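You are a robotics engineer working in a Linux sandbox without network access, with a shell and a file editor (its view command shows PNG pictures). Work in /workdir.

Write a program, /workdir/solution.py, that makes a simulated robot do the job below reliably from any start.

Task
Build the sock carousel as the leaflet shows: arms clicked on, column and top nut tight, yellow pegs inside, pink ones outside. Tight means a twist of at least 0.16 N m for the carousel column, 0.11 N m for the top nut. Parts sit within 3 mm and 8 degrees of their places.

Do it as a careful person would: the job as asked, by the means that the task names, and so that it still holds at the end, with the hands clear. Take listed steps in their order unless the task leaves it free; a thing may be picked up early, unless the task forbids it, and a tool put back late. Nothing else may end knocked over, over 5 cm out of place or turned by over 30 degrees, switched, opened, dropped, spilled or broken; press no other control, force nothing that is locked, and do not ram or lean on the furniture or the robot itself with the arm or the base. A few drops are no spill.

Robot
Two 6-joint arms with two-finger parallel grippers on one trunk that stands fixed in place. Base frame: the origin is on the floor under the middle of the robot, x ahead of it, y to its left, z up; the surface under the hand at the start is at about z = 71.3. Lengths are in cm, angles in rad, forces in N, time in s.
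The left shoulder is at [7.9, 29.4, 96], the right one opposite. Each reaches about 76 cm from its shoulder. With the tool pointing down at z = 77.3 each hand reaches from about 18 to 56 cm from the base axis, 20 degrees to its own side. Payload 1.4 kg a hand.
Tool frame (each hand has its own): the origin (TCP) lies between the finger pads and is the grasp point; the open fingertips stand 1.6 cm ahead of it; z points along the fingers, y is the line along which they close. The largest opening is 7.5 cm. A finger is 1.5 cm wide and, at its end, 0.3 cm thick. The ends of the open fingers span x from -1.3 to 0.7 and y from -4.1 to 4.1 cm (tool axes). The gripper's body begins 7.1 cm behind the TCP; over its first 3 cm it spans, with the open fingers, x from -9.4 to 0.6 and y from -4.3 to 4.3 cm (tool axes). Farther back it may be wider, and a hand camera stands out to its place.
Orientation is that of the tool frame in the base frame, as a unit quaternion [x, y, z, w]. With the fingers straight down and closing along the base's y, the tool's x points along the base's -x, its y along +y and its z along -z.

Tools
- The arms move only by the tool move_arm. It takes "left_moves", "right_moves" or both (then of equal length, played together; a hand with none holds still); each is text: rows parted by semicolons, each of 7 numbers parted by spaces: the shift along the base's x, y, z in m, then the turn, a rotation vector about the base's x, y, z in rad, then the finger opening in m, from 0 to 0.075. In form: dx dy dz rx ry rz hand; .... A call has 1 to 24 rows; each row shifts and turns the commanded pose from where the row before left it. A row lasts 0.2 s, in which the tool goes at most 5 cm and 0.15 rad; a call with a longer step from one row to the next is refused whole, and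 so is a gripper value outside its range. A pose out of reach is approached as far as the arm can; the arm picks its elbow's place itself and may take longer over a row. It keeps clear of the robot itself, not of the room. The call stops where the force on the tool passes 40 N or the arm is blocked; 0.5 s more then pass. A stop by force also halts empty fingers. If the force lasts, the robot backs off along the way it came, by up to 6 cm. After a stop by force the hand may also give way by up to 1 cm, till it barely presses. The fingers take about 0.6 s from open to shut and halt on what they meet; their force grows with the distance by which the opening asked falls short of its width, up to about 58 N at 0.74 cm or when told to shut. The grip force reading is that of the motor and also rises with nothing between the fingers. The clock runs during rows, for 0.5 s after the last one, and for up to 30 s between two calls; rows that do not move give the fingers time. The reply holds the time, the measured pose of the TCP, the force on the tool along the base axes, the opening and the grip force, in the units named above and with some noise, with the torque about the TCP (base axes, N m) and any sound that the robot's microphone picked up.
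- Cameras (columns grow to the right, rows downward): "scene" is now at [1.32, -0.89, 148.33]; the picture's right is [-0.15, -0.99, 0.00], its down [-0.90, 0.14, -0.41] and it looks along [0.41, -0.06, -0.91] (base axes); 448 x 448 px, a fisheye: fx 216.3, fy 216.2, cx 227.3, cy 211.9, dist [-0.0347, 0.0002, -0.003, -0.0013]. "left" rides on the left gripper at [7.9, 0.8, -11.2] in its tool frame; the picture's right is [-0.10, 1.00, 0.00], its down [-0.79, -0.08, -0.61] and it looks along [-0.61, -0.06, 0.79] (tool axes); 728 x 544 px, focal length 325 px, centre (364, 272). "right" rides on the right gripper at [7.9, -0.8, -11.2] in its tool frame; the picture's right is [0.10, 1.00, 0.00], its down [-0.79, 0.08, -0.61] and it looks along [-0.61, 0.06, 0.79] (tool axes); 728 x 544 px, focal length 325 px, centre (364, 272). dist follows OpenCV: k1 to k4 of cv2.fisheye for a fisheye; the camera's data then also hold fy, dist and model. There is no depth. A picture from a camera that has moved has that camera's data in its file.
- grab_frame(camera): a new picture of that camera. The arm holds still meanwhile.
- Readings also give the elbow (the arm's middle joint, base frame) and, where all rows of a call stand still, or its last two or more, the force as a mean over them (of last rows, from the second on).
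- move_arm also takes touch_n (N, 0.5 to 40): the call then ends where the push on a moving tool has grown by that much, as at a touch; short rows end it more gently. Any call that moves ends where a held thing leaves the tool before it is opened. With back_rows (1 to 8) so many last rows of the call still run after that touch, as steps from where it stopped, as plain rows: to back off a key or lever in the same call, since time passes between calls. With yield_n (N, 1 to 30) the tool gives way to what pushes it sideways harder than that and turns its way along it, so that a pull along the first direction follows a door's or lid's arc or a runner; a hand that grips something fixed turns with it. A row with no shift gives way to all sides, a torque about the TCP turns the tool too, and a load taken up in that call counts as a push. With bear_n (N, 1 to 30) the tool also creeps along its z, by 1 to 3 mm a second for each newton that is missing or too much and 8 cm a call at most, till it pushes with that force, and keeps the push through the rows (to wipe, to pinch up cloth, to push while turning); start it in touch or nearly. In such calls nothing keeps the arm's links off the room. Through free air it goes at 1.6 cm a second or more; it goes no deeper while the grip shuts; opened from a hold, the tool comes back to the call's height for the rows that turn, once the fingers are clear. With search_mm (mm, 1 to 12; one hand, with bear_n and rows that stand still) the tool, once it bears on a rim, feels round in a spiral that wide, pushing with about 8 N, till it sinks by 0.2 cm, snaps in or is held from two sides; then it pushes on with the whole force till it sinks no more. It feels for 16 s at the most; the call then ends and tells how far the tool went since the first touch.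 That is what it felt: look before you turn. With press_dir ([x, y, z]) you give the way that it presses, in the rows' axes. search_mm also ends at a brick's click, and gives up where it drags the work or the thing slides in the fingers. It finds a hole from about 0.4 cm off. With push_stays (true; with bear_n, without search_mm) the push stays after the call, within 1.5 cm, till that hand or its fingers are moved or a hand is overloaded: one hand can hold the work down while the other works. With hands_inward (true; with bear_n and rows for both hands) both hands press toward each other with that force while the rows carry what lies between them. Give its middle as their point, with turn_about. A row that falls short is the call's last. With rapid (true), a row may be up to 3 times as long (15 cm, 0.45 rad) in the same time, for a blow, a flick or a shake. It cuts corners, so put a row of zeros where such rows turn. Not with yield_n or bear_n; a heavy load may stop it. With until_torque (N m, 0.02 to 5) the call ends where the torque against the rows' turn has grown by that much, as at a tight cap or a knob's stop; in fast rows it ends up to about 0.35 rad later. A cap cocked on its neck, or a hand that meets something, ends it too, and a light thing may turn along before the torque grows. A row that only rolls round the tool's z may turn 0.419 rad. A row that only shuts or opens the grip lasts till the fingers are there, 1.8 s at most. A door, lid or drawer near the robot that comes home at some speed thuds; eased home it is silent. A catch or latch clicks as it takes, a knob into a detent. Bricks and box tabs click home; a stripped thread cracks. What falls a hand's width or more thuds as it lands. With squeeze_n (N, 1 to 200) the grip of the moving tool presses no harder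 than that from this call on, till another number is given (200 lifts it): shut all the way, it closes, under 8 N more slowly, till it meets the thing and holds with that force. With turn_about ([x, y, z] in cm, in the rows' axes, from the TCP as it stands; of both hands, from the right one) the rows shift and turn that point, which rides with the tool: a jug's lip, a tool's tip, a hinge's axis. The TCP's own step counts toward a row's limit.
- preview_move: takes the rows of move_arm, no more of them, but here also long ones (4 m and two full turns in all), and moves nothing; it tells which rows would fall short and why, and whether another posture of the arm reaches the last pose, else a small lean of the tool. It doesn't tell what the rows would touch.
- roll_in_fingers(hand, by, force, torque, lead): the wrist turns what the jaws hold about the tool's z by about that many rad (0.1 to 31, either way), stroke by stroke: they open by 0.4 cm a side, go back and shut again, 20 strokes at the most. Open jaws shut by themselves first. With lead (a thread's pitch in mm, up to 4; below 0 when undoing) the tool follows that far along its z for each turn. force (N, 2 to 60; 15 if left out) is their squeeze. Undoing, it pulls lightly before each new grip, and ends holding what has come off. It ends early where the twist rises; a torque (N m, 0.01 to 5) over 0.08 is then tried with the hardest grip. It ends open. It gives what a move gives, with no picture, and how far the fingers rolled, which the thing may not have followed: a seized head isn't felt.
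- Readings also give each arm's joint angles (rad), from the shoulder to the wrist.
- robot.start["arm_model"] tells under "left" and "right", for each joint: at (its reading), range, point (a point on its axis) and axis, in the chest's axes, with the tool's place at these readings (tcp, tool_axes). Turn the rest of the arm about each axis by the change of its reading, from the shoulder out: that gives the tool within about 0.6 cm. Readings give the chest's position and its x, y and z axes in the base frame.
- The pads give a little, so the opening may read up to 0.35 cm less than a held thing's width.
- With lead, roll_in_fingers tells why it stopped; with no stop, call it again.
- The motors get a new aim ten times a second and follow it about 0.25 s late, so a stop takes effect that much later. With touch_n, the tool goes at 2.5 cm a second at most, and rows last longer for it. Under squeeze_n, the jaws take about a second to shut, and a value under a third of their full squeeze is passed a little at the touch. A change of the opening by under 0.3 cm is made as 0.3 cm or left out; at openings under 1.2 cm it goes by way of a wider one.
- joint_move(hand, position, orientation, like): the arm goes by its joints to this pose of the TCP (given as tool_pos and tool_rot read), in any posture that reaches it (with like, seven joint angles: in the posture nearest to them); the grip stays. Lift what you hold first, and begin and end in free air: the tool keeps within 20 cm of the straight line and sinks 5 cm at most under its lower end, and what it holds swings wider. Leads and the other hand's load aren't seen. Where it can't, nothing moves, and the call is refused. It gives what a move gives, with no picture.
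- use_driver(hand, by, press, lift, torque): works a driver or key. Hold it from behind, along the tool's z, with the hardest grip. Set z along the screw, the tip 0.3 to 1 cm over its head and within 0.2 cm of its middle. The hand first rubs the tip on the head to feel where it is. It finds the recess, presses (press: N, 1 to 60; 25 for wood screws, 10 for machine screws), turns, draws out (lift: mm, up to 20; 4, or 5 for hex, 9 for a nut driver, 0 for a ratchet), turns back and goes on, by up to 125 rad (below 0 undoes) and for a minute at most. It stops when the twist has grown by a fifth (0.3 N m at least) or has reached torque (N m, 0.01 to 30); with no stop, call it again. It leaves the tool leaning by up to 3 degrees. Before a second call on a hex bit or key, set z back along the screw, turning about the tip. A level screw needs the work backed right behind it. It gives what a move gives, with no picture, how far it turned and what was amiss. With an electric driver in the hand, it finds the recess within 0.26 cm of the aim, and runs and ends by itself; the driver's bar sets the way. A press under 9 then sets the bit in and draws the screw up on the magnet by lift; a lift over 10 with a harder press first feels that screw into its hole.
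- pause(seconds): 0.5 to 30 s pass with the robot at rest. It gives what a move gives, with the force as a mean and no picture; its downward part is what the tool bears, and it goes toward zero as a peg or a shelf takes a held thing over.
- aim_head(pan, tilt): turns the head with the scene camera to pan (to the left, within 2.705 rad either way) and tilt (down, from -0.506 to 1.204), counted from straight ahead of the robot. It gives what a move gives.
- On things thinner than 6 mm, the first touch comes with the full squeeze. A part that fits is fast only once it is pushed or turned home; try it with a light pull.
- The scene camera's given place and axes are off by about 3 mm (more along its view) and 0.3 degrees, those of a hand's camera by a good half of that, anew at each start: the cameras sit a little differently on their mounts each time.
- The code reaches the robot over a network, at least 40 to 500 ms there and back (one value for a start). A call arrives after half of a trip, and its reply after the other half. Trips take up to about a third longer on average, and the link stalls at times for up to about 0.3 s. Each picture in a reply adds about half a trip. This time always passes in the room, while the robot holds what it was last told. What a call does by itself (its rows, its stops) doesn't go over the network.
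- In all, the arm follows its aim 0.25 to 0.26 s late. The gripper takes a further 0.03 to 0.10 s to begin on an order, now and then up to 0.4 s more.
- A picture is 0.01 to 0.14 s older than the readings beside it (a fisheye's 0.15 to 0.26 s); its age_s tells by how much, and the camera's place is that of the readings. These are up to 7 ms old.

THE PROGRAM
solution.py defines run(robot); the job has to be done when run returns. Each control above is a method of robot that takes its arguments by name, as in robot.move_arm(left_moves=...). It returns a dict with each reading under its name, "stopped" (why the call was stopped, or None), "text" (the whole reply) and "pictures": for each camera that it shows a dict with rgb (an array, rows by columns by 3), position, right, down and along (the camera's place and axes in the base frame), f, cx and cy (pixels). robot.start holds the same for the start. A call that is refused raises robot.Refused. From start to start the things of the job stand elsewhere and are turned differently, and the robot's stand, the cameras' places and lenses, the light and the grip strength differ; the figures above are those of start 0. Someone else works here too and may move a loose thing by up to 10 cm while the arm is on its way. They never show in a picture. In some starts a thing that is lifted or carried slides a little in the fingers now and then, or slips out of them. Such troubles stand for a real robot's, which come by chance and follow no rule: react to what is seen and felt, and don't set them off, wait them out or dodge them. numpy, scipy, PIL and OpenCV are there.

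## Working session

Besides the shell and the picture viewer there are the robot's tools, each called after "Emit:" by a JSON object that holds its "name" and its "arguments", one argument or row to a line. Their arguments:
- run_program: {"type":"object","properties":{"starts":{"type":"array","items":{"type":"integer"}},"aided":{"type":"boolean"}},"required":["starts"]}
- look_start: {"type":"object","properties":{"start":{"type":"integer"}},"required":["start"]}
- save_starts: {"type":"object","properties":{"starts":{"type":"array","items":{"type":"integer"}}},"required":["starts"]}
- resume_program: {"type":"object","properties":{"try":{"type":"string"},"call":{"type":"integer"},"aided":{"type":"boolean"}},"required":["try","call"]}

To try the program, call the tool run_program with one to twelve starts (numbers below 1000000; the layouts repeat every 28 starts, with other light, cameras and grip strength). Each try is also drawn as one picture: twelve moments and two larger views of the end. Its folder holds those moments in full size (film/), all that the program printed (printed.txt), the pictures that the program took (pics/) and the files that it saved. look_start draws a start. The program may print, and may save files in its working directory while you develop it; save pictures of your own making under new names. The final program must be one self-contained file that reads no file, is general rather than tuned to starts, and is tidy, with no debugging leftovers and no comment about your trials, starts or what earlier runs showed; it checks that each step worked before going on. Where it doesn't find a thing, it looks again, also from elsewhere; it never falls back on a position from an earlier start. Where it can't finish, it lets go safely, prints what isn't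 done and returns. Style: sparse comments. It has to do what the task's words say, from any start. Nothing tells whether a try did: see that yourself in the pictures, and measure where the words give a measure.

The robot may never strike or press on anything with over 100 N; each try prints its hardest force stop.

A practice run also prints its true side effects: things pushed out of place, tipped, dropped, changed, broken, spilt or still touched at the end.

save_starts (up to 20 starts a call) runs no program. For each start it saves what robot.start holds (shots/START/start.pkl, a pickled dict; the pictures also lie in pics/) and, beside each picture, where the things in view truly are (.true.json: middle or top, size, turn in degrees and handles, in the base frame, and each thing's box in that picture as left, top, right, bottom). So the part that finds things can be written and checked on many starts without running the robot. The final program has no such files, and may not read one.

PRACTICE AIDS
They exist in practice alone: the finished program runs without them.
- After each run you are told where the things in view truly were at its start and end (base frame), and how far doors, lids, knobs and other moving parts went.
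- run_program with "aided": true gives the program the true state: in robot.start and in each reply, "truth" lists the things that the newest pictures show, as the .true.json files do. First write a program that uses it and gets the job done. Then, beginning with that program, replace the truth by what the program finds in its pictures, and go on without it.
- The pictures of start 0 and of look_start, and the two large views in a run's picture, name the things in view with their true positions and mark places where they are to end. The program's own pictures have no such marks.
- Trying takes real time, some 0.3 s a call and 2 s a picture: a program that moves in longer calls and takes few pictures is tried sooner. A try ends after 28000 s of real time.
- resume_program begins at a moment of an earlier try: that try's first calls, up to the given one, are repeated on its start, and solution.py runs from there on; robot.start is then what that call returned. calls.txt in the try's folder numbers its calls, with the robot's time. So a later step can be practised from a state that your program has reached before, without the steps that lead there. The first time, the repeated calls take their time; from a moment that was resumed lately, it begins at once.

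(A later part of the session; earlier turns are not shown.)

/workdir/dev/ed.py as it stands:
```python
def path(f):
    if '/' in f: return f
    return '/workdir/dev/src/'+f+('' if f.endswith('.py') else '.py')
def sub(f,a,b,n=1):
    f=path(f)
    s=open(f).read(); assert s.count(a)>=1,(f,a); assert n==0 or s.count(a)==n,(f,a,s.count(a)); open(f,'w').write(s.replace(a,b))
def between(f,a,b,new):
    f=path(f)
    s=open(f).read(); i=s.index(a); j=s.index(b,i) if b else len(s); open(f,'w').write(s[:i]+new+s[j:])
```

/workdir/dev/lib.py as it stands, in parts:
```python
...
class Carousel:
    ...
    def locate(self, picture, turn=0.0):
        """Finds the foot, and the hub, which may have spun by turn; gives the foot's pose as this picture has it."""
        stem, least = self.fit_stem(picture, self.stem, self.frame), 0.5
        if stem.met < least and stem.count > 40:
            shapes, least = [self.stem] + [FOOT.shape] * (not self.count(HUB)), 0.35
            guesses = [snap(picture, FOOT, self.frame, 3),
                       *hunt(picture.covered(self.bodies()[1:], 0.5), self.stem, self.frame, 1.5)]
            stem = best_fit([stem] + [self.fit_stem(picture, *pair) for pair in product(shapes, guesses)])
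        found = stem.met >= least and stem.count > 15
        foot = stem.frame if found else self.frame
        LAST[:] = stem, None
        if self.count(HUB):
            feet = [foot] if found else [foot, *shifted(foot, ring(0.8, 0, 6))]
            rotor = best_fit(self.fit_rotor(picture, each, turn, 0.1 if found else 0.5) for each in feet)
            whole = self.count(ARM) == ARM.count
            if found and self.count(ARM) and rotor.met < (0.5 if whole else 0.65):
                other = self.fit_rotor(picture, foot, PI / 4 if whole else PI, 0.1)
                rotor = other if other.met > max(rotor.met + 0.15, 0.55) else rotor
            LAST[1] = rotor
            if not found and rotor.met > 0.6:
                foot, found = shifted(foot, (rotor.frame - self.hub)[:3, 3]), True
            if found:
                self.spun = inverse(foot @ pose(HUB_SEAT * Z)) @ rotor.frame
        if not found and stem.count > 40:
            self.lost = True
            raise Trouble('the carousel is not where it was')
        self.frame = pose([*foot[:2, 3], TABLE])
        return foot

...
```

View /workdir/runs/093_start147/film.png

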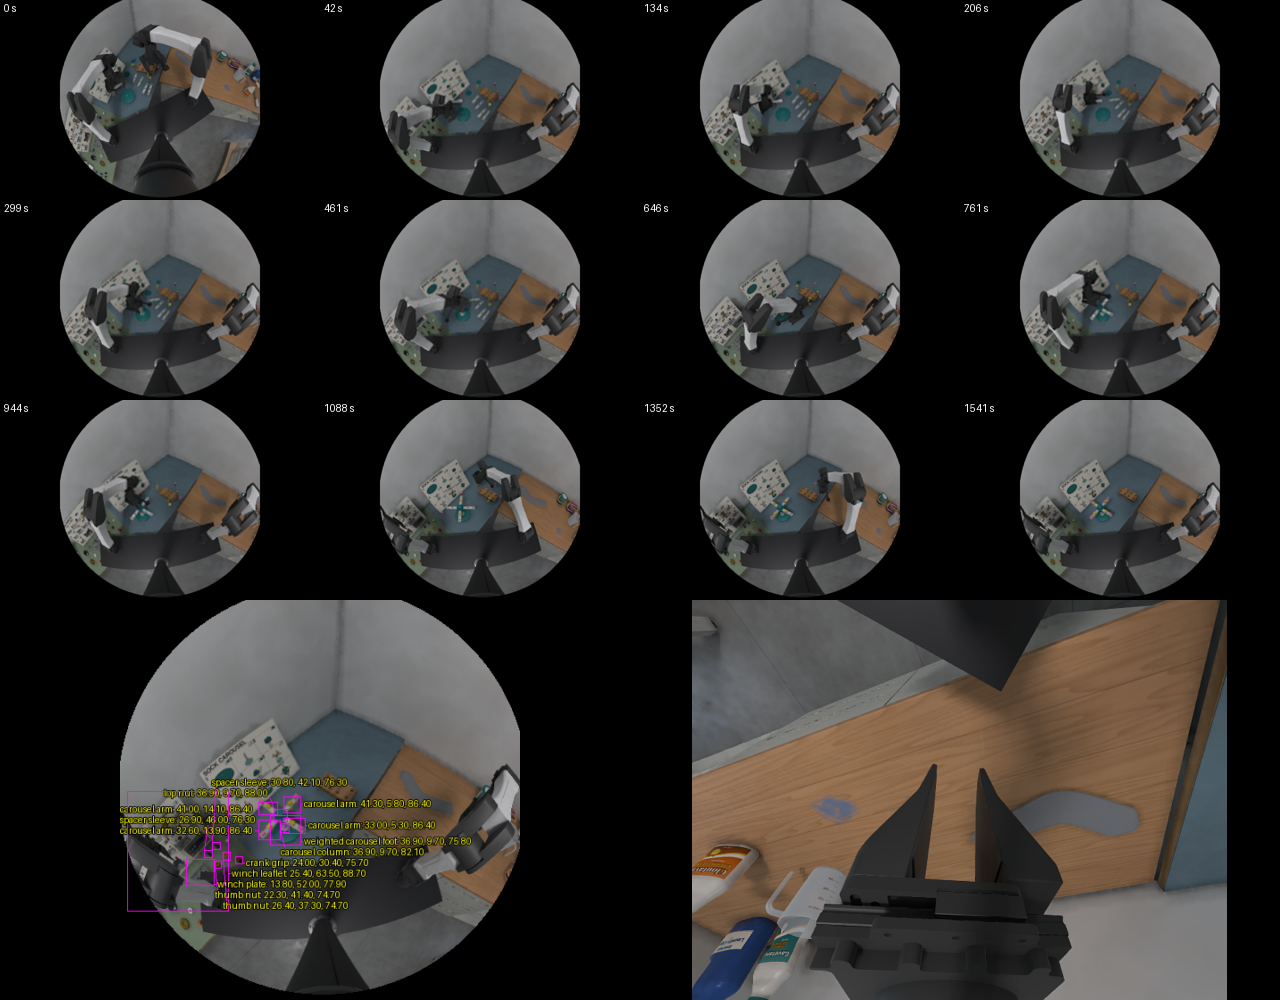

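```bash
cd /workdir && awk -F'[][]' '$2>=789 && $2<=1000' runs/093_start150/trace.txt | grep -v "   miss" | cut -c1-220 | head -90
```

```text
   [789] met 0.79/120 0.83/348 dz 0.05 spun [ 0.02  0.03 -0.02] [  0.2  -0.1 152.6] [(-118.0, 0)] 
[789]    arm 0.97 93.00 [-0.01 -0.02  0.06  0.   -0.    0.  ]
[789] inspect yellow peg 1 -0.03 met 0.93 28.71 colour 0.99 0.38
[789] unseen 0
[789] move pink peg 1.34 right [0.35] [0.1] [1.38] 1 [ 39.41 -44.22  76.65]
[791] confirm pink peg 0.96 48.17 1.00 1.00 [ 0.12 -0.08 -0.2   0.    0.   -0.01] [ 0.02 -0.01 -0.03]
[791] opening 1.90
[793] confirm pink peg 0.88 61.90 1.00 1.00 [ 0.09  0.09  0.02 -0.   -0.    0.01] [-0.02  0.01  0.02]
[794] pick miss [ 0.12 -0.06  0.06 -0.01 -0.01  0.  ]
[799]    held 0.85 55.19 [ 2.   -0.04  5.61]
[799]    arm 0.96 55.00 [ 0.   -0.01  0.01 -0.   -0.   -0.  ]
   [799] met 0.79/90 0.99/176 0.96/55 dz 0.01 spun [ 0.02  0.01 -0.01] [  0.3  -0.  152.5] [(-118.0, 0)]  ERR pink lean 20 along 0.18 prior 0.33 lat 0.06
[801]    held 0.87 55.19 [ 1.99 -0.06  5.65]
[801]    arm 0.92 63.00 [-0.01 -0.02  0.03  0.    0.   -0.  ]
   [801] met 0.78/95 0.97/190 0.92/63 dz 0.04 spun [-0.   -0.01 -0.  ] [  0.2  -0.1 152.4] [(-118.0, 0)]  ERR pink lean 20 along 0.18 prior 0.31 lat 0.11
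[805]    held 0.85 54.80 [ 2.   -0.07  5.6 ]
[805]    arm 0.98 56.00 [-0.   -0.02  0.03 -0.   -0.   -0.  ]
   [805] met 0.77/88 0.96/186 0.98/56 dz 0.09 spun [ 0.    0.01 -0.03] [  0.1  -0.3 152.5] [(-118.0, 0)]  ERR pink lean 20 along 0.05 prior 0.22 lat 0.09
[810]    held 0.87 55.18 [ 1.99 -0.08  5.65]
[810]    arm 0.95 63.00 [-0.03 -0.01  0.03  0.    0.    0.01]
   [810] met 0.79/83 0.98/191 0.95/63 dz -0.01 spun [ 0.02  0.02 -0.02] [  0.3  -0.  152.6] [(-118.0, 0)]  ERR pink lean 20 along 0.15 prior 0.28 lat 0.10
[812]    held 0.88 55.18 [ 1.98 -0.07  5.67]
[812]    arm 0.97 55.00 [-0.03 -0.03  0.05  0.    0.    0.  ]
   [812] met 0.82/90 0.98/186 0.97/55 dz 0.07 spun [-0.02  0.   -0.  ] [  0.   -0.3 152.5] [(-118.0, 0)]  ERR pink lean 20 along 0.18 prior 0.29 lat 0.11
[813] dip 0.45 [-3.  -2.2  4.5] [([36.5, 2.8, 85.5], 61.0, 2, 82.8), ([34.5, -0.8, 89.3], -119.0, 1, 86.7)]
[814]    arm 0.88 42.00 [ 0.05 -0.03  0.02 -0.   -0.   -0.02]
   [814] met 0.83/95 0.95/156 0.88/42 dz 0.04 spun [ 0.01  0.02 -0.01] [ -0.2  -1.8 152.4] [(-118.0, 1)]  ERR pink lean 20 along 0.13 prior 0.24 lat 0.04
[814] sunk 0.16 [-0.01 -0.03  0.04] [-0.26 -0.31 -0.16]
[815] press 6 3.72 [ 1.1 -0.5 11.3] [([34.4, -0.9, 89.3], -119.0, 3, 86.6)] [([39.3, 8.0, 82.1], 103.0, 0, 76.2)]
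[816] press 9 3.54 [-3.9 -3.3 17.8] [([34.5, -0.8, 89.2], -119.0, 1, 86.5)] [([39.3, 8.0, 82.1], 103.0, 0, 76.2)]
[819]    held 0.72 54.79 [ 2.   -0.08  5.61]
[819]    arm 0.94 71.00 [-0.02 -0.03  0.04 -0.    0.    0.  ]
   [819] met 0.83/82 0.97/209 0.94/71 dz 0.07 spun [-0.02 -0.02  0.01] [ -0.   -0.2 152.9] [(-118.0, 0)]  ERR pink lean 20 along 0.44 prior 0.57 lat 0.16
[824]    held 0.77 53.79 [ 1.96 -0.07  5.63]
[824]    arm 0.93 60.00 [-0.02 -0.03  0.05  0.    0.    0.  ]
   [824] met 0.84/79 0.94/181 0.93/60 dz 0.06 spun [-0.01 -0.   -0.02] [  0.   -0.2 152.8] [(-118.0, 0)]  ERR pink lean 20 along 0.50 prior 0.63 lat 0.20
[825] dip 0.41 [-1.6 -2.7  5.2] [([36.5, 2.7, 85.5], 61.0, 2, 82.8), ([34.5, -0.9, 89.3], -118.0, 5, 86.6)]
[826]    arm 0.94 52.00 [-0.01 -0.03  0.03  0.   -0.   -0.  ]
   [826] met 0.86/73 0.97/176 0.94/52 dz -0.03 spun [-0.  0. -0.] [ -0.3  -1.7 152.9] [(-118.0, 1)]  ERR pink lean 20 along 0.46 prior 0.58 lat 0.22
[826] sunk 0.24 [ 0.03  0.09 -0.1 ] [-0.02  0.04 -0.24]
[827] press 6 3.71 [-1.1 -1.2 15.8] [([34.5, -1.0, 89.2], -118.0, 4, 86.5)] [([39.3, 8.0, 82.1], 103.0, 0, 76.2)]
[828] press 9 3.59 [-1.2 -0.9 18.6] [([34.5, -0.9, 89.2], -118.0, 5, 86.4)] [([39.3, 8.0, 82.1], 103.0, 0, 76.2)]
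[831]    held 0.75 55.34 [ 2.05 -0.04  5.58]
[831]    arm 0.91 63.00 [-0.02 -0.02  0.03  0.    0.    0.  ]
   [831] met 0.79/98 0.98/186 0.91/63 dz 0.03 spun [ 0.02  0.02 -0.  ] [  0.2  -0.1 153.1] [(-117.0, 0)]  ERR pink lean 20 along 0.61 prior 0.76 lat 0.20
[836]    held 0.70 55.34 [ 2.04 -0.04  5.59]
[836]    arm 0.87 55.00 [ 0.    0.02  0.07 -0.    0.01  0.  ]
   [836] met 0.75/97 0.96/186 0.87/55 dz 0.09 spun [-0.02  0.    0.01] [  0.   -0.2 153.3] [(-117.0, 0)]  ERR pink lean 20 along 0.54 prior 0.68 lat 0.12
[841]    held 0.79 55.34 [ 2.04 -0.05  5.58]
[841]    arm 0.89 56.00 [-0.   -0.02  0.02 -0.   -0.   -0.  ]
   [841] met 0.80/102 0.96/177 0.89/56 dz 0.08 spun [-0.    0.   -0.01] [  0.1  -0.3 153.2] [(-117.0, 0)]  ERR pink lean 20 along 0.55 prior 0.71 lat 0.20
[846]    held 0.76 55.34 [ 2.   -0.06  5.6 ]
[846]    arm 0.92 56.00 [-0.   -0.02  0.04 -0.   -0.   -0.  ]
   [846] met 0.81/103 0.98/175 0.92/56 dz 0.08 spun [-0.01 -0.01 -0.01] [  0.   -0.3 153. ] [(-117.0, 0)]  ERR pink lean 20 along 0.55 prior 0.69 lat 0.17
[847] dip 0.45 [-2.7 -2.6  5.3] [([36.6, 2.7, 85.5], 61.0, 2, 82.8), ([34.5, -1.1, 89.3], -117.0, 6, 86.6)]
[848]    arm 0.89 50.00 [-0.03 -0.02  0.02  0.    0.    0.  ]
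   [848] met 0.80/100 0.96/164 0.89/50 dz -0.05 spun [ 0.01  0.02 -0.01] [ -0.3  -1.7 153.1] [(-117.0, 1)]  ERR pink lean 20 along 0.60 prior 0.74 lat 0.22
[848] sunk 0.25 [ 0.06  0.08 -0.11] [-0.02 -0.07 -0.25]
[849] press 6 3.71 [-1.3 -1.3 16.8] [([34.5, -1.1, 89.2], -117.0, 5, 86.5)] [([39.3, 8.0, 82.1], 103.0, 0, 76.2)]
[850] press 9 3.63 [-3.6 -2.8 19.2] [([34.6, -1.1, 89.2], -117.0, 5, 86.4)] [([39.3, 8.0, 82.1], 103.0, 0, 76.2)]
[853]    held 0.80 55.34 [ 2.03 -0.06  5.58]
[853]    arm 0.88 59.00 [-0.02 -0.02  0.03  0.    0.    0.  ]
   [853] met 0.84/102 0.95/192 0.88/59 dz 0.07 spun [-0.    0.04 -0.01] [  0.2  -0.1 153.5] [(-117.0, 0)]  ERR pink lean 20 along 0.56 prior 0.72 lat 0.18
[858]    held 0.71 55.34 [ 2.02 -0.05  5.6 ]
[858]    arm 0.80 58.00 [-0.01 -0.02  0.03 -0.    0.   -0.  ]
   [858] met 0.77/87 0.94/191 0.80/58 dz 0.03 spun [ 0.01  0.03 -0.01] [  0.1  -0.1 153.7] [(-117.0, 0)]  ERR pink lean 20 along 0.59 prior 0.73 lat 0.21
[863]    held 0.78 55.35 [ 2.07 -0.06  5.55]
[863]    arm 0.92 59.00 [ 0.   -0.02  0.03 -0.   -0.   -0.  ]
   [863] met 0.76/95 0.96/184 0.92/59 dz 0.03 spun [ 0.01  0.03 -0.01] [  0.1  -0.1 153.5] [(-117.0, 0)]  ERR pink lean 20 along 0.54 prior 0.72 lat 0.19
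[864] dip 0.37 [-3.4 -3.1  6.1] [([36.6, 2.7, 85.5], 62.0, 2, 82.8), ([34.6, -1.1, 89.3], -117.0, 5, 86.6)]
[865]    arm 0.86 51.00 [-0.02 -0.01  0.02  0.    0.    0.  ]
   [865] met 0.85/83 0.95/178 0.86/51 dz -0.01 spun [-0.01  0.04 -0.01] [ -0.2  -1.8 153.7] [(-117.0, 1)]  ERR pink lean 20 along 0.53 prior 0.71 lat 0.28
[865] sunk 0.25 [ 0.03  0.15 -0.15] [-0.05 -0.04 -0.25]
[867]    held 0.77 55.35 [ 2.08 -0.06  5.58]
[867]    arm 0.88 64.00 [-0.02 -0.01  0.02  0.    0.    0.  ]
   [867] met 0.69/98 0.96/186 0.88/64 dz 0.02 spun [-0.    0.01  0.01] [  0.2  -0.1 153.7] [(-117.0, 0)]  ERR pink lean 20 along 0.53 prior 0.69 lat 0.22
[872]    held 0.81 55.35 [ 2.07 -0.06  5.57]
[872]    arm 0.92 58.00 [ 0.   -0.02  0.04 -0.   -0.   -0.  ]
   [872] met 0.81/86 0.97/189 0.92/58 dz 0.02 spun [-0.01  0.03 -0.01] [  0.1  -0.  153.9] [(-117.0, 0)]  ERR pink lean 20 along 0.56 prior 0.73 lat 0.12
[877]    held 0.74 54.79 [ 1.99 -0.06  5.61]
[877]    arm 0.93 58.00 [-0.   -0.02  0.04 -0.   -0.   -0.  ]
   [877] met 0.86/97 0.98/178 0.93/58 dz 0.03 spun [-0.    0.03 -0.03] [  0.2  -0.  153.7] [(-117.0, 0)]  ERR pink lean 20 along 0.66 prior 0.79 lat 0.22
[878] dip 0.37 [-2.3 -3.   4.5] [([36.6, 2.7, 85.5], 62.0, 2, 82.8), ([34.7, -1.1, 89.4], -117.0, 5, 86.6)]
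[879]    arm 0.88 51.00 [ 0.   -0.02  0.03 -0.   -0.   -0.  ]
   [879] met 0.88/92 0.94/173 0.88/51 dz -0.03 spun [-0.    0.04  0.  ] [ -0.4  -1.7 153.7] [(-117.0, 1)]  ERR pink lean 20 along 0.61 prior 0.74 lat 0.20
[879] sunk 0.25 [ 0.11  0.1  -0.14] [ 0.05  0.02 -0.25]
[881]    held 0.78 55.34 [ 2.09 -0.06  5.57]
[881]    arm 0.93 66.00 [-0.03 -0.02  0.03  0.    0.    0.  ]
   [881] met 0.79/99 0.97/190 0.93/66 dz 0.05 spun [ 0.02  0.04 -0.02] [  0.3  -0.1 153.8] [(-117.0, 0)]  ERR pink lean 20 along 0.57 prior 0.73 lat 0.15
[886]    slip 0.69 0.76 0.72 0.74 [ 0.17  0.   -0.14  0.    0.03  0.01]
```

```bash
cd /workdir && awk -F'[][]' '$2>=110 && $2<=300' runs/093_start143/trace.txt | grep "dip\|sunk\|ERR\|land" | cut -c1-220 | head -70; cat dev/ovs.py
```

```text
   [121] met 0.75/86 dz -0.57 spun [0. 0. 0.] [0. 0. 0.] [(-78.0, 0)]  ERR column lean 75 along -0.70 prior -0.75 lat 0.67
   [124] met 0.84/167 dz -0.49 spun [0. 0. 0.] [0. 0. 0.] [(-78.0, 0)]  ERR column lean 75 along -0.32 prior -0.38 lat 0.36
   [129] met 0.89/170 dz -0.46 spun [0. 0. 0.] [0. 0. 0.] [(-78.0, 0)]  ERR column lean 75 along -0.00 prior -0.04 lat 0.11
   [134] met 0.52/139 dz -1.02 spun [0. 0. 0.] [0. 0. 0.] [(-78.0, 0)]  ERR column lean 75 along -0.30 prior -0.37 lat 0.84
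   [137] met 0.50/154 dz 0.01 spun [0. 0. 0.] [0. 0. 0.] [(-78.0, 0)]  ERR column lean 75 along -0.25 prior -0.28 lat 0.75
[138] dip 0.50 [-1.7 -0.5  3.9] [([38.8, -7.2, 83.5], -101.0, 1, 77.6)]
   [139] met 0.78/159 dz -0.52 spun [0. 0. 0.] [0. 0. 0.] [(-78.0, 0)]  ERR column lean 75 along -0.33 prior -0.39 lat 0.08
[139] sunk -0.03 [-0.02 -0.05  0.  ] [ 0.9  -0.18  0.03]
   [141] met 0.76/171 dz -0.41 spun [0. 0. 0.] [0. 0. 0.] [(-78.0, 0)]  ERR column lean 75 along -0.33 prior -0.38 lat 0.04
   [146] met 0.89/168 dz -0.48 spun [0. 0. 0.] [0. 0. 0.] [(-78.0, 0)]  ERR column lean 75 along 0.13 prior 0.07 lat 0.12
   [151] met 0.84/163 dz -0.48 spun [0. 0. 0.] [0. 0. 0.] [(-78.0, 0)]  ERR column lean 75 along -0.02 prior -0.06 lat 0.20
   [155] met 0.83/162 dz -0.45 spun [0. 0. 0.] [0. 0. 0.] [(-78.0, 0)]  ERR column lean 75 along 0.06 prior 0.01 lat 0.13
   [158] met 0.89/163 dz -0.49 spun [0. 0. 0.] [0. 0. 0.] [(-78.0, 0)]  ERR column lean 75 along 0.08 prior 0.04 lat 0.10
[159] dip 0.01 [-2.1 -1.9  7. ] [([37.7, -7.5, 83.5], -102.0, 1, 77.6)]
   [160] met 0.85/155 dz -0.53 spun [0. 0. 0.] [0. 0. 0.] [(-78.0, 0)]  ERR column lean 75 along -0.02 prior -0.10 lat 0.22
[160] sunk -0.03 [-0.04 -0.14  0.  ] [ 0.02 -0.17  0.03]
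   [162] met 0.53/152 dz 0.12 spun [0. 0. 0.] [0. 0. 0.] [(-78.0, 0)]  ERR column lean 75 along -0.13 prior -0.18 lat 0.54
   [165] met 0.90/171 dz -0.43 spun [0. 0. 0.] [0. 0. 0.] [(-78.0, 0)]  ERR column lean 75 along 0.09 prior 0.02 lat 0.10
   [169] met 0.56/153 dz 0.63 spun [0. 0. 0.] [0. 0. 0.] [(-78.0, 0)]  ERR column lean 75 along 0.38 prior 0.33 lat 1.25
   [175] met 0.88/127 dz -0.45 spun [0. 0. 0.] [0. 0. 0.] [(-78.0, 0)]  ERR column lean 75 along -0.13 prior -0.09 lat 0.19
   [180] met 0.74/158 dz -0.54 spun [0. 0. 0.] [0. 0. 0.] [(-78.0, 0)]  ERR column lean 75 along -0.28 prior -0.33 lat 0.29
[185] dip 0.05 [-1.1 -2.9  6.7] [([37.7, -6.8, 83.5], -105.0, 1, 77.6)]
   [186] met 0.52/142 dz -1.09 spun [0. 0. 0.] [0. 0. 0.] [(-78.0, 0)]  ERR column lean 75 along -1.11 prior -1.11 lat 0.95
[186] sunk -0.47 [ 0.03  0.1  -0.  ] [ 0.12 -0.93  0.47]
   [188] met 0.66/145 dz -0.55 spun [0. 0. 0.] [0. 0. 0.] [(-78.0, 0)]  ERR column lean 75 along -0.99 prior -1.02 lat 0.75
   [192] met 0.66/159 dz -0.68 spun [0. 0. 0.] [0. 0. 0.] [(-78.0, 0)]  ERR column lean 75 along -1.18 prior -1.25 lat 0.37
   [198] met 0.57/154 dz 0.08 spun [0. 0. 0.] [0. 0. 0.] [(-78.0, 0)]  ERR column lean 75 along -1.24 prior -1.28 lat 0.54
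[199] dip 0.56 [-2.2 -0.8  5. ] [([38.7, -6.2, 83.5], -105.0, 1, 77.6)]
   [200] met 0.66/163 dz -0.57 spun [0. 0. 0.] [0. 0. 0.] [(-78.0, 0)]  ERR column lean 75 along -0.82 prior -0.85 lat 0.65
[200] sunk -0.04 [ 0.03  0.1  -0.  ] [1.12 0.03 0.04]
   [202] met 0.80/173 dz -0.63 spun [0. 0. 0.] [0. 0. 0.] [(-78.0, 0)]  ERR column lean 75 along -1.08 prior -1.13 lat 0.86
   [206] met 0.67/156 dz -0.58 spun [0. 0. 0.] [0. 0. 0.] [(-78.0, 0)]  ERR column lean 75 along -1.06 prior -1.14 lat 0.77
   [208] met 0.67/138 dz -0.70 spun [0. 0. 0.] [0. 0. 0.] [(-78.0, 0)]  ERR column lean 75 along -1.36 prior -1.41 lat 0.21
   [214] met 0.50/150 dz 0.04 spun [0. 0. 0.] [0. 0. 0.] [(-78.0, 0)]  ERR column lean 75 along -1.53 prior -1.58 lat 0.62
[215] dip 0.60 [-1.8  0.   5.6] [([38.2, -6.2, 83.5], -105.0, 1, 77.6)]
   [216] met 0.58/157 dz -0.74 spun [0. 0. 0.] [0. 0. 0.] [(-78.0, 0)]  ERR column lean 75 along -1.49 prior -1.56 lat 0.23
[216] sunk -0.18 [-0.1  -0.3   0.01] [-0.05 -0.23  0.18]
   [218] met 0.75/159 dz -0.71 spun [0. 0. 0.] [0. 0. 0.] [(-78.0, 0)]  ERR column lean 75 along -1.53 prior -1.59 lat 0.27
   [220] met 0.66/128 dz -0.78 spun [0. 0. 0.] [0. 0. 0.] [(-78.0, 0)]  ERR column lean 75 along -1.63 prior -1.65 lat 0.49
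   [226] met 0.66/161 dz -0.62 spun [0. 0. 0.] [0. 0. 0.] [(-78.0, 0)]  ERR column lean 75 along -1.26 prior -1.32 lat 0.74
   [230] met 0.59/163 dz -0.70 spun [0. 0. 0.] [0. 0. 0.] [(-78.0, 0)]  ERR column lean 75 along -1.45 prior -1.54 lat 0.27
   [235] met 0.65/169 dz -0.59 spun [0. 0. 0.] [0. 0. 0.] [(-78.0, 0)]  ERR column lean 75 along -1.24 prior -1.34 lat 0.84
[238] dip -0.05 [-0.1 -1.4  6.6] [([37.6, -5.7, 83.5], -105.0, 3, 77.5)]
   [239] met 0.65/170 dz -0.77 spun [0. 0. 0.] [0. 0. 0.] [(-78.0, 0)]  ERR column lean 75 along -1.31 prior -1.35 lat 0.87
[239] sunk -0.18 [ 0.06  0.19 -0.  ] [ 0.09 -0.11  0.18]
   [241] met 0.77/171 dz -0.50 spun [0. 0. 0.] [0. 0. 0.] [(-78.0, 0)]  ERR column lean 75 along -0.42 prior -0.51 lat 0.16
   [246] met 0.85/171 dz -0.42 spun [0. 0. 0.] [0. 0. 0.] [(-78.0, 0)]  ERR column lean 75 along 0.02 prior -0.03 lat 0.19
   [251] met 0.82/163 dz -0.52 spun [0. 0. 0.] [0. 0. 0.] [(-78.0, 0)]  ERR column lean 75 along 0.06 prior -0.01 lat 0.13
   [256] met 0.81/163 dz -0.44 spun [0. 0. 0.] [0. 0. 0.] [(-78.0, 0)]  ERR column lean 75 along 0.04 prior -0.00 lat 0.16
   [260] met 0.81/162 dz -0.45 spun [0. 0. 0.] [0. 0. 0.] [(-78.0, 0)]  ERR column lean 75 along 0.10 prior 0.04 lat 0.16
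[261] dip 0.32 [-0.3  0.8  3.2] [([37.7, -7.2, 83.3], -106.0, 0, 77.3)]
   [262] met 0.82/155 dz -0.58 spun [0. 0. 0.] [0. 0. 0.] [(-78.0, 0)]  ERR column lean 75 along -0.02 prior -0.07 lat 0.17
[262] sunk 0.22 [ 0.    0.05 -0.  ] [ 0.03  0.08 -0.22]
[263]    land 0.48 0.38 [-1.4 -0.2  2. ]
[264]    land 0.18 0.00 [-1.4 -1.8  3.8]
[265]    land -0.12 -0.02 [-2.6 -5.8  6.6]
import sys,glob,cv2,numpy as np
d=sorted(glob.glob('/workdir/runs/%03d_start%s'%(int(sys.argv[1].partition('.')[0]),sys.argv[1].partition('.')[2] or '*')))[0]
F=sorted(glob.glob(d+'/ov_*.jpg')); N=[int(f[-8:-4]) for f in F]; print(N)
want=eval(sys.argv[2]); nc=int(sys.argv[3]); sc=float(sys.argv[4])
ims=[cv2.imread(f) for k,(f,n) in enumerate(zip(F,N)) if n in want or k-len(F) in want]
ims=[cv2.resize(i,(int(800*sc),int(740*sc)),interpolation=cv2.INTER_AREA) for i in ims]
while len(ims)%nc: ims.append(0*ims[0])
cv2.imwrite('/workdir/dev/a.png',np.vstack([np.hstack(ims[i:i+nc]) for i in range(0,len(ims),nc)]))
```

```bash
cd /workdir && python3 dev/ovs.py 93.143 "[129,134,137,169,186,192,208,218]" 4 0.6 >/dev/null; cp dev/a.png dev/b.png; python3 dev/ovs.py 93.150 "[812,814,819,826,846,848]" 3 0.8 >/dev/null
```

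```text
(no output)
```

View /workdir/dev/b.png

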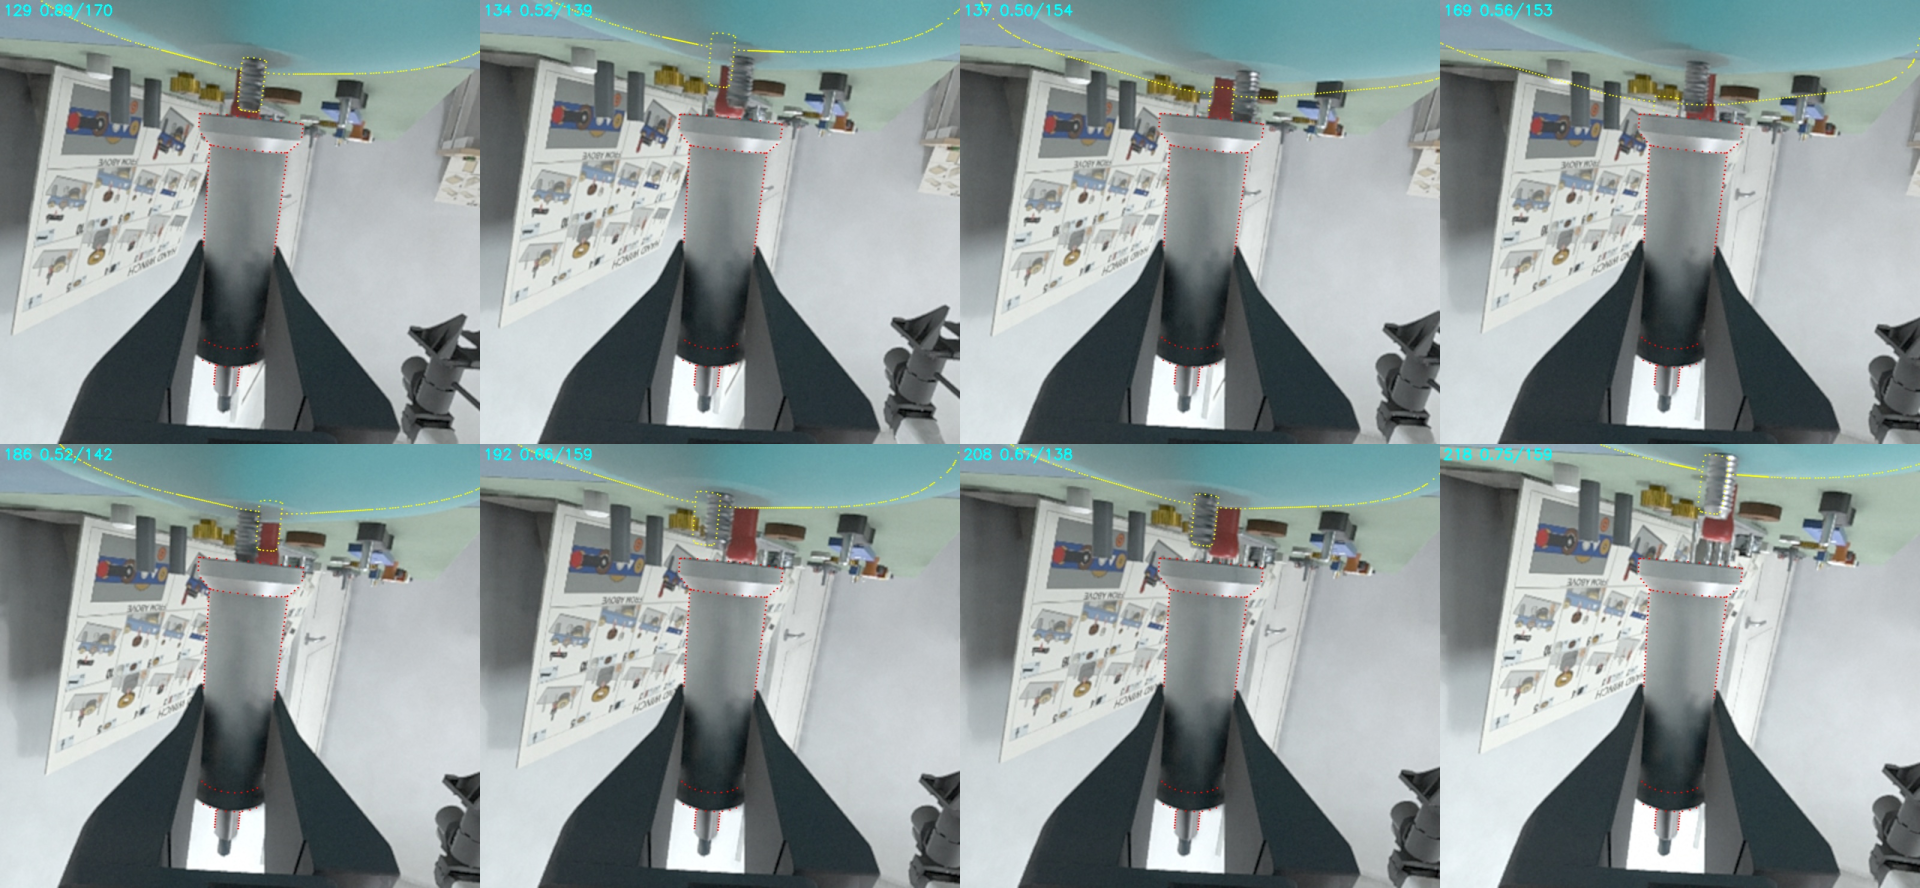

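View /workdir/dev/a.png

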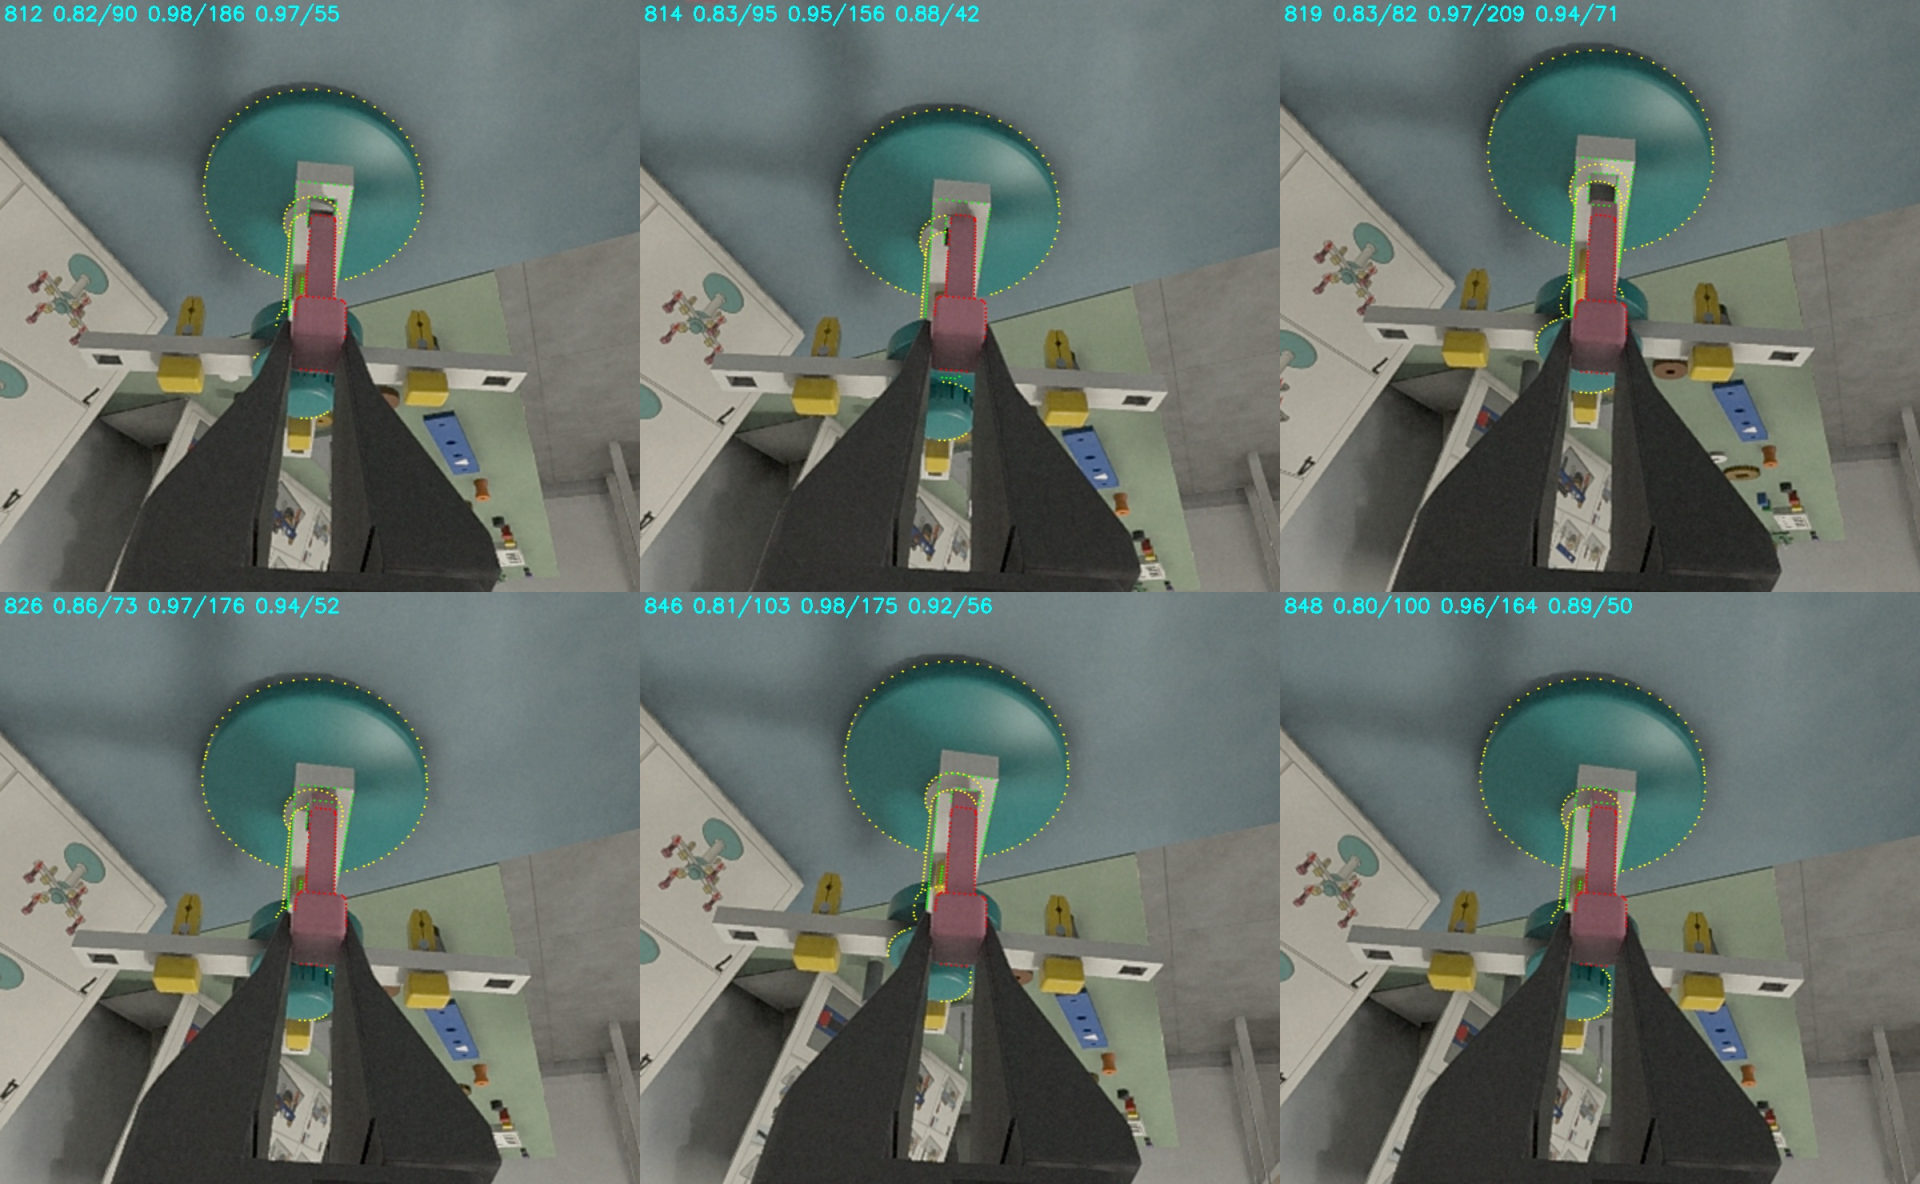

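```bash
cd /workdir && cat > /tmp/e.py <<'E'
from ed import *
sub('h_build',"        if stem.met < least and stem.count > 40:\n","        if stem.met < (least if self.filled else 0.8) and stem.count > 40:\n")
E
dev/py /tmp/e.py; ls runs/093_start143/state_1*; cat dev/go; grep -h "ERR column" runs/09[23]_*/trace.txt runs/08[14]_*/trace.txt | awk '{split($3,a,"/"); printf "%.1f\n", a[1]}' | sort | uniq -c
```

```text
runs/093_start143/state_110.pkl
#!/bin/bash
# dev/go [RUN CALL [code]] : build solution.py that resumes from a saved state (or runs from the start)
cd /workdir
if [ -n "$1" ]; then d=$(ls -d runs/$(printf %03d ${1%%.*})_start$( [[ $1 == *.* ]] && echo ${1##*.} || echo '*')); echo $d; boot="robot,W=boot(robot,'/workdir/$d/state_$2.pkl')"; else boot="robot=Logged(robot); W=WORK[0]=Builder(robot)"; fi
cat > /tmp/main.py <<EOT
def run(robot):
    $boot
    try:
        ${3:-W.build()}
    except Exception: traceback.print_exc(file=sys.stdout)
    robot.save()
EOT
python3 dev/build.py dev/devrun.py dev/xlib.py /tmp/x.py /tmp/main.py && python3 -c "import solution" && python3 -m pyflakes solution.py 2>/dev/null | head
      5 0.5
      5 0.6
     19 0.7
    102 0.8
    164 0.9
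     28 1.0
```

```bash
cd /workdir && dev/go 93.143 110 "W.attempt(W.next_step)"
```

```text
runs/093_start143
```

Emit:
{"name": "resume_program", "arguments": {
  "try": "093_start143",
  "call": 110,
  "aided": true
}}

```text
start 143: the program ran to its end; ended at 369 s after 127 calls; force stops 0; side effects: none; picture: runs/094_start143/film.png
truly, at the start (base frame, cm): weighted carousel foot middle [37.8, -7.3, 75.8], turned -91.0 degrees; carousel hub middle [48.7, -39.9, 75.1], turned -78.0 degrees; carousel arm middle [25.4, -28.1, 74.5], turned 110.0 degrees; carousel arm middle [32.2, -57.6, 74.5], turned -91.0 degrees; carousel arm middle [31.1, -29.3, 74.5], turned 85.0 degrees; carousel arm middle [38.1, -24.1, 74.5], turned -109.0 degrees; yellow sock peg middle [31.2, -17.4, 76.6], turned 65.0 degrees; yellow sock peg middle [45.9, -47.3, 76.6], turned -33.0 degrees; yellow sock peg middle [49.2, -9.0, 76.6], turned 147.0 degrees; yellow sock peg middle [37.0, -33.6, 76.6], turned -3.0 degrees; pink sock peg middle [23.5, -10.8, 76.6], turned -46.0 degrees; pink sock peg middle [25.7, -36.5, 76.6], turned -15.0 degrees; pink sock peg middle [39.5, -57.9, 76.6], turned -105.0 degrees; pink sock peg middle [29.4, -37.3, 76.6], turned 99.0 degrees; carousel column middle [46.5, -23.1, 75.6], turned -70.0 degrees; top nut middle [56.3, -51.8, 75.0], turned 84.0 degrees
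truly, at the end (base frame, cm): weighted carousel foot middle [37.8, -7.3, 75.8], turned -91.0 degrees; carousel hub middle [48.7, -39.9, 75.1], turned -78.0 degrees; carousel arm middle [25.4, -28.1, 74.5], turned 110.0 degrees; carousel arm middle [31.1, -29.3, 74.5], turned 85.0 degrees; carousel arm middle [38.1, -24.1, 74.5], turned -109.0 degrees; yellow sock peg middle [24.9, -61.0, 76.7], turned -30.0 degrees; yellow sock peg middle [45.9, -47.3, 76.6], turned -33.0 degrees; yellow sock peg middle [42.7, -36.7, 76.7], turned -179.0 degrees; yellow sock peg middle [37.0, -33.6, 76.6], turned -3.0 degrees; pink sock peg middle [43.1, -31.8, 76.7], turned 1.0 degrees; pink sock peg middle [25.7, -36.5, 76.6], turned -15.0 degrees; pink sock peg middle [29.4, -37.3, 76.6], turned 99.0 degrees; carousel column middle [37.8, -7.3, 82.5], turned -105.0 degrees; top nut middle [56.3, -51.8, 75.0], turned 84.0 degrees; crank grip middle [43.5, 9.5, 75.7], turned 90.0 degrees; crank arm middle [36.5, 13.3, 75.4], turned -90.0 degrees
```

```bash
cd /workdir && grep "dip\|sunk\|ERR\|land\|move" runs/094*/trace.txt | cut -c1-200
```

```text
[110] move column 2.58 right [1.31] [0.86] [2.85] 0 [ 46.02 -23.5   75.64]
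   [121] met 0.54/165 dz 1.02 spun [0. 0. 0.] [0. 0. 0.] [(-78.0, 0)]  ERR column lean 75 along 0.58 prior 0.50 lat 1.54
   [127] met 0.75/86 dz -0.36 spun [0. 0. 0.] [0. 0. 0.] [(-78.0, 0)]  ERR column lean 75 along 0.40 prior 0.31 lat 0.07
   [130] met 0.88/140 dz -0.35 spun [0. 0. 0.] [0. 0. 0.] [(-78.0, 0)]  ERR column lean 75 along 0.04 prior -0.06 lat 0.15
   [133] met 0.91/170 dz -0.47 spun [0. 0. 0.] [0. 0. 0.] [(-78.0, 0)]  ERR column lean 75 along 0.06 prior -0.04 lat 0.14
[134] dip 0.02 [-2.5 -2.8  6.4] [([37.8, -7.3, 83.5], -101.0, 2, 77.6)]
   [135] met 0.90/162 dz -0.55 spun [0. 0. 0.] [0. 0. 0.] [(-78.0, 0)]  ERR column lean 75 along 0.02 prior -0.08 lat 0.16
[135] sunk -0.03 [-0.01 -0.05  0.  ] [ 0.09 -0.06  0.03]
   [137] met 0.80/166 dz -0.44 spun [0. 0. 0.] [0. 0. 0.] [(-78.0, 0)]  ERR column lean 75 along -0.28 prior -0.38 lat 0.13
   [142] met 0.63/143 dz -0.70 spun [0. 0. 0.] [0. 0. 0.] [(-78.0, 0)]  ERR column lean 75 along -0.46 prior -0.57 lat 1.13
   [145] met 0.76/169 dz -0.53 spun [0. 0. 0.] [0. 0. 0.] [(-78.0, 0)]  ERR column lean 75 along -0.45 prior -0.53 lat 0.07
   [149] met 0.85/165 dz -0.43 spun [0. 0. 0.] [0. 0. 0.] [(-78.0, 0)]  ERR column lean 75 along 0.09 prior -0.02 lat 0.19
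   [154] met 0.88/167 dz -0.46 spun [0. 0. 0.] [0. 0. 0.] [(-78.0, 0)]  ERR column lean 75 along -0.02 prior -0.09 lat 0.14
[155] dip 0.04 [-1.5 -2.   5.7] [([37.7, -7.5, 83.5], -103.0, 1, 77.6)]
   [156] met 0.74/140 dz -0.58 spun [0. 0. 0.] [0. 0. 0.] [(-78.0, 0)]  ERR column lean 75 along -0.29 prior -0.36 lat 0.28
[156] sunk -0.06 [-0.08 -0.23  0.01] [ 0.02 -0.6   0.06]
   [158] met 0.91/160 dz -0.39 spun [0. 0. 0.] [0. 0. 0.] [(-78.0, 0)]  ERR column lean 75 along 0.04 prior -0.07 lat 0.16
   [161] met 0.85/162 dz -0.50 spun [0. 0. 0.] [0. 0. 0.] [(-78.0, 0)]  ERR column lean 75 along 0.04 prior 0.01 lat 0.16
   [164] met 0.84/157 dz -0.50 spun [0. 0. 0.] [0. 0. 0.] [(-78.0, 0)]  ERR column lean 75 along -0.00 prior -0.07 lat 0.14
   [169] met 0.56/162 dz -0.58 spun [0. 0. 0.] [0. 0. 0.] [(-78.0, 0)]  ERR column lean 75 along -0.16 prior -0.24 lat 1.51
   [173] met 0.88/160 dz -0.47 spun [0. 0. 0.] [0. 0. 0.] [(-78.0, 0)]  ERR column lean 75 along 0.07 prior 0.02 lat 0.14
[176] dip 0.17 [-3.  -3.2  5.3] [([37.8, -7.2, 83.5], -104.0, 1, 77.5)]
   [177] met 0.86/157 dz -0.59 spun [0. 0. 0.] [0. 0. 0.] [(-78.0, 0)]  ERR column lean 75 along -0.01 prior -0.09 lat 0.19
[177] sunk 0.04 [ 0.03  0.11 -0.  ] [ 0.09  0.18 -0.04]
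   [179] met 0.53/158 dz -0.18 spun [0. 0. 0.] [0. 0. 0.] [(-78.0, 0)]  ERR column lean 75 along -0.07 prior -0.12 lat 0.72
   [182] met 0.72/142 dz -0.61 spun [0. 0. 0.] [0. 0. 0.] [(-78.0, 0)]  ERR column lean 75 along -0.51 prior -0.61 lat 0.70
   [185] met 0.67/140 dz -0.63 spun [0. 0. 0.] [0. 0. 0.] [(-78.0, 0)]  ERR column lean 75 along -0.79 prior -0.86 lat 0.27
   [191] met 0.66/163 dz -0.54 spun [0. 0. 0.] [0. 0. 0.] [(-78.0, 0)]  ERR column lean 75 along -0.46 prior -0.55 lat 0.11
   [195] met 0.83/167 dz -0.50 spun [0. 0. 0.] [0. 0. 0.] [(-78.0, 0)]  ERR column lean 75 along 0.04 prior -0.05 lat 0.11
[199] dip 0.01 [-1.5 -1.5  5.4] [([37.6, -7.4, 83.5], -105.0, 1, 77.6)]
   [200] met 0.87/156 dz -0.54 spun [0. 0. 0.] [0. 0. 0.] [(-78.0, 0)]  ERR column lean 75 along 0.02 prior -0.04 lat 0.20
[200] sunk -0.01 [-0.05 -0.14  0.  ] [-0.03 -0.19  0.01]
   [202] met 0.55/155 dz -0.64 spun [0. 0. 0.] [0. 0. 0.] [(-78.0, 0)]  ERR column lean 75 along -0.23 prior -0.29 lat 1.31
   [209] met 0.51/151 dz 0.44 spun [0. 0. 0.] [0. 0. 0.] [(-78.0, 0)]  ERR column lean 75 along -0.05 prior -0.13 lat 1.18
   [212] met 0.91/171 dz -0.41 spun [0. 0. 0.] [0. 0. 0.] [(-78.0, 0)]  ERR column lean 75 along -0.03 prior -0.10 lat 0.16
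   [219] met 0.79/168 dz -0.51 spun [0. 0. 0.] [0. 0. 0.] [(-78.0, 0)]  ERR column lean 75 along -0.01 prior -0.09 lat 0.13
   [224] met 0.86/170 dz -0.47 spun [0. 0. 0.] [0. 0. 0.] [(-78.0, 0)]  ERR column lean 75 along -0.04 prior -0.07 lat 0.15
[229] dip 0.49 [0.  1.  2.4] [([37.8, -7.1, 83.1], -105.0, 2, 77.1)]
   [230] met 0.87/156 dz -0.55 spun [0. 0. 0.] [0. 0. 0.] [(-78.0, 0)]  ERR column lean 75 along -0.04 prior -0.10 lat 0.19
[230] sunk 0.42 [-0.    0.04 -0.  ] [-0.02 -0.02 -0.42]
[231]    land 0.30 0.03 [1.7 1.4 2.3]
[232]    land -0.00 0.01 [ 0.3 -1.1  4.8]
```

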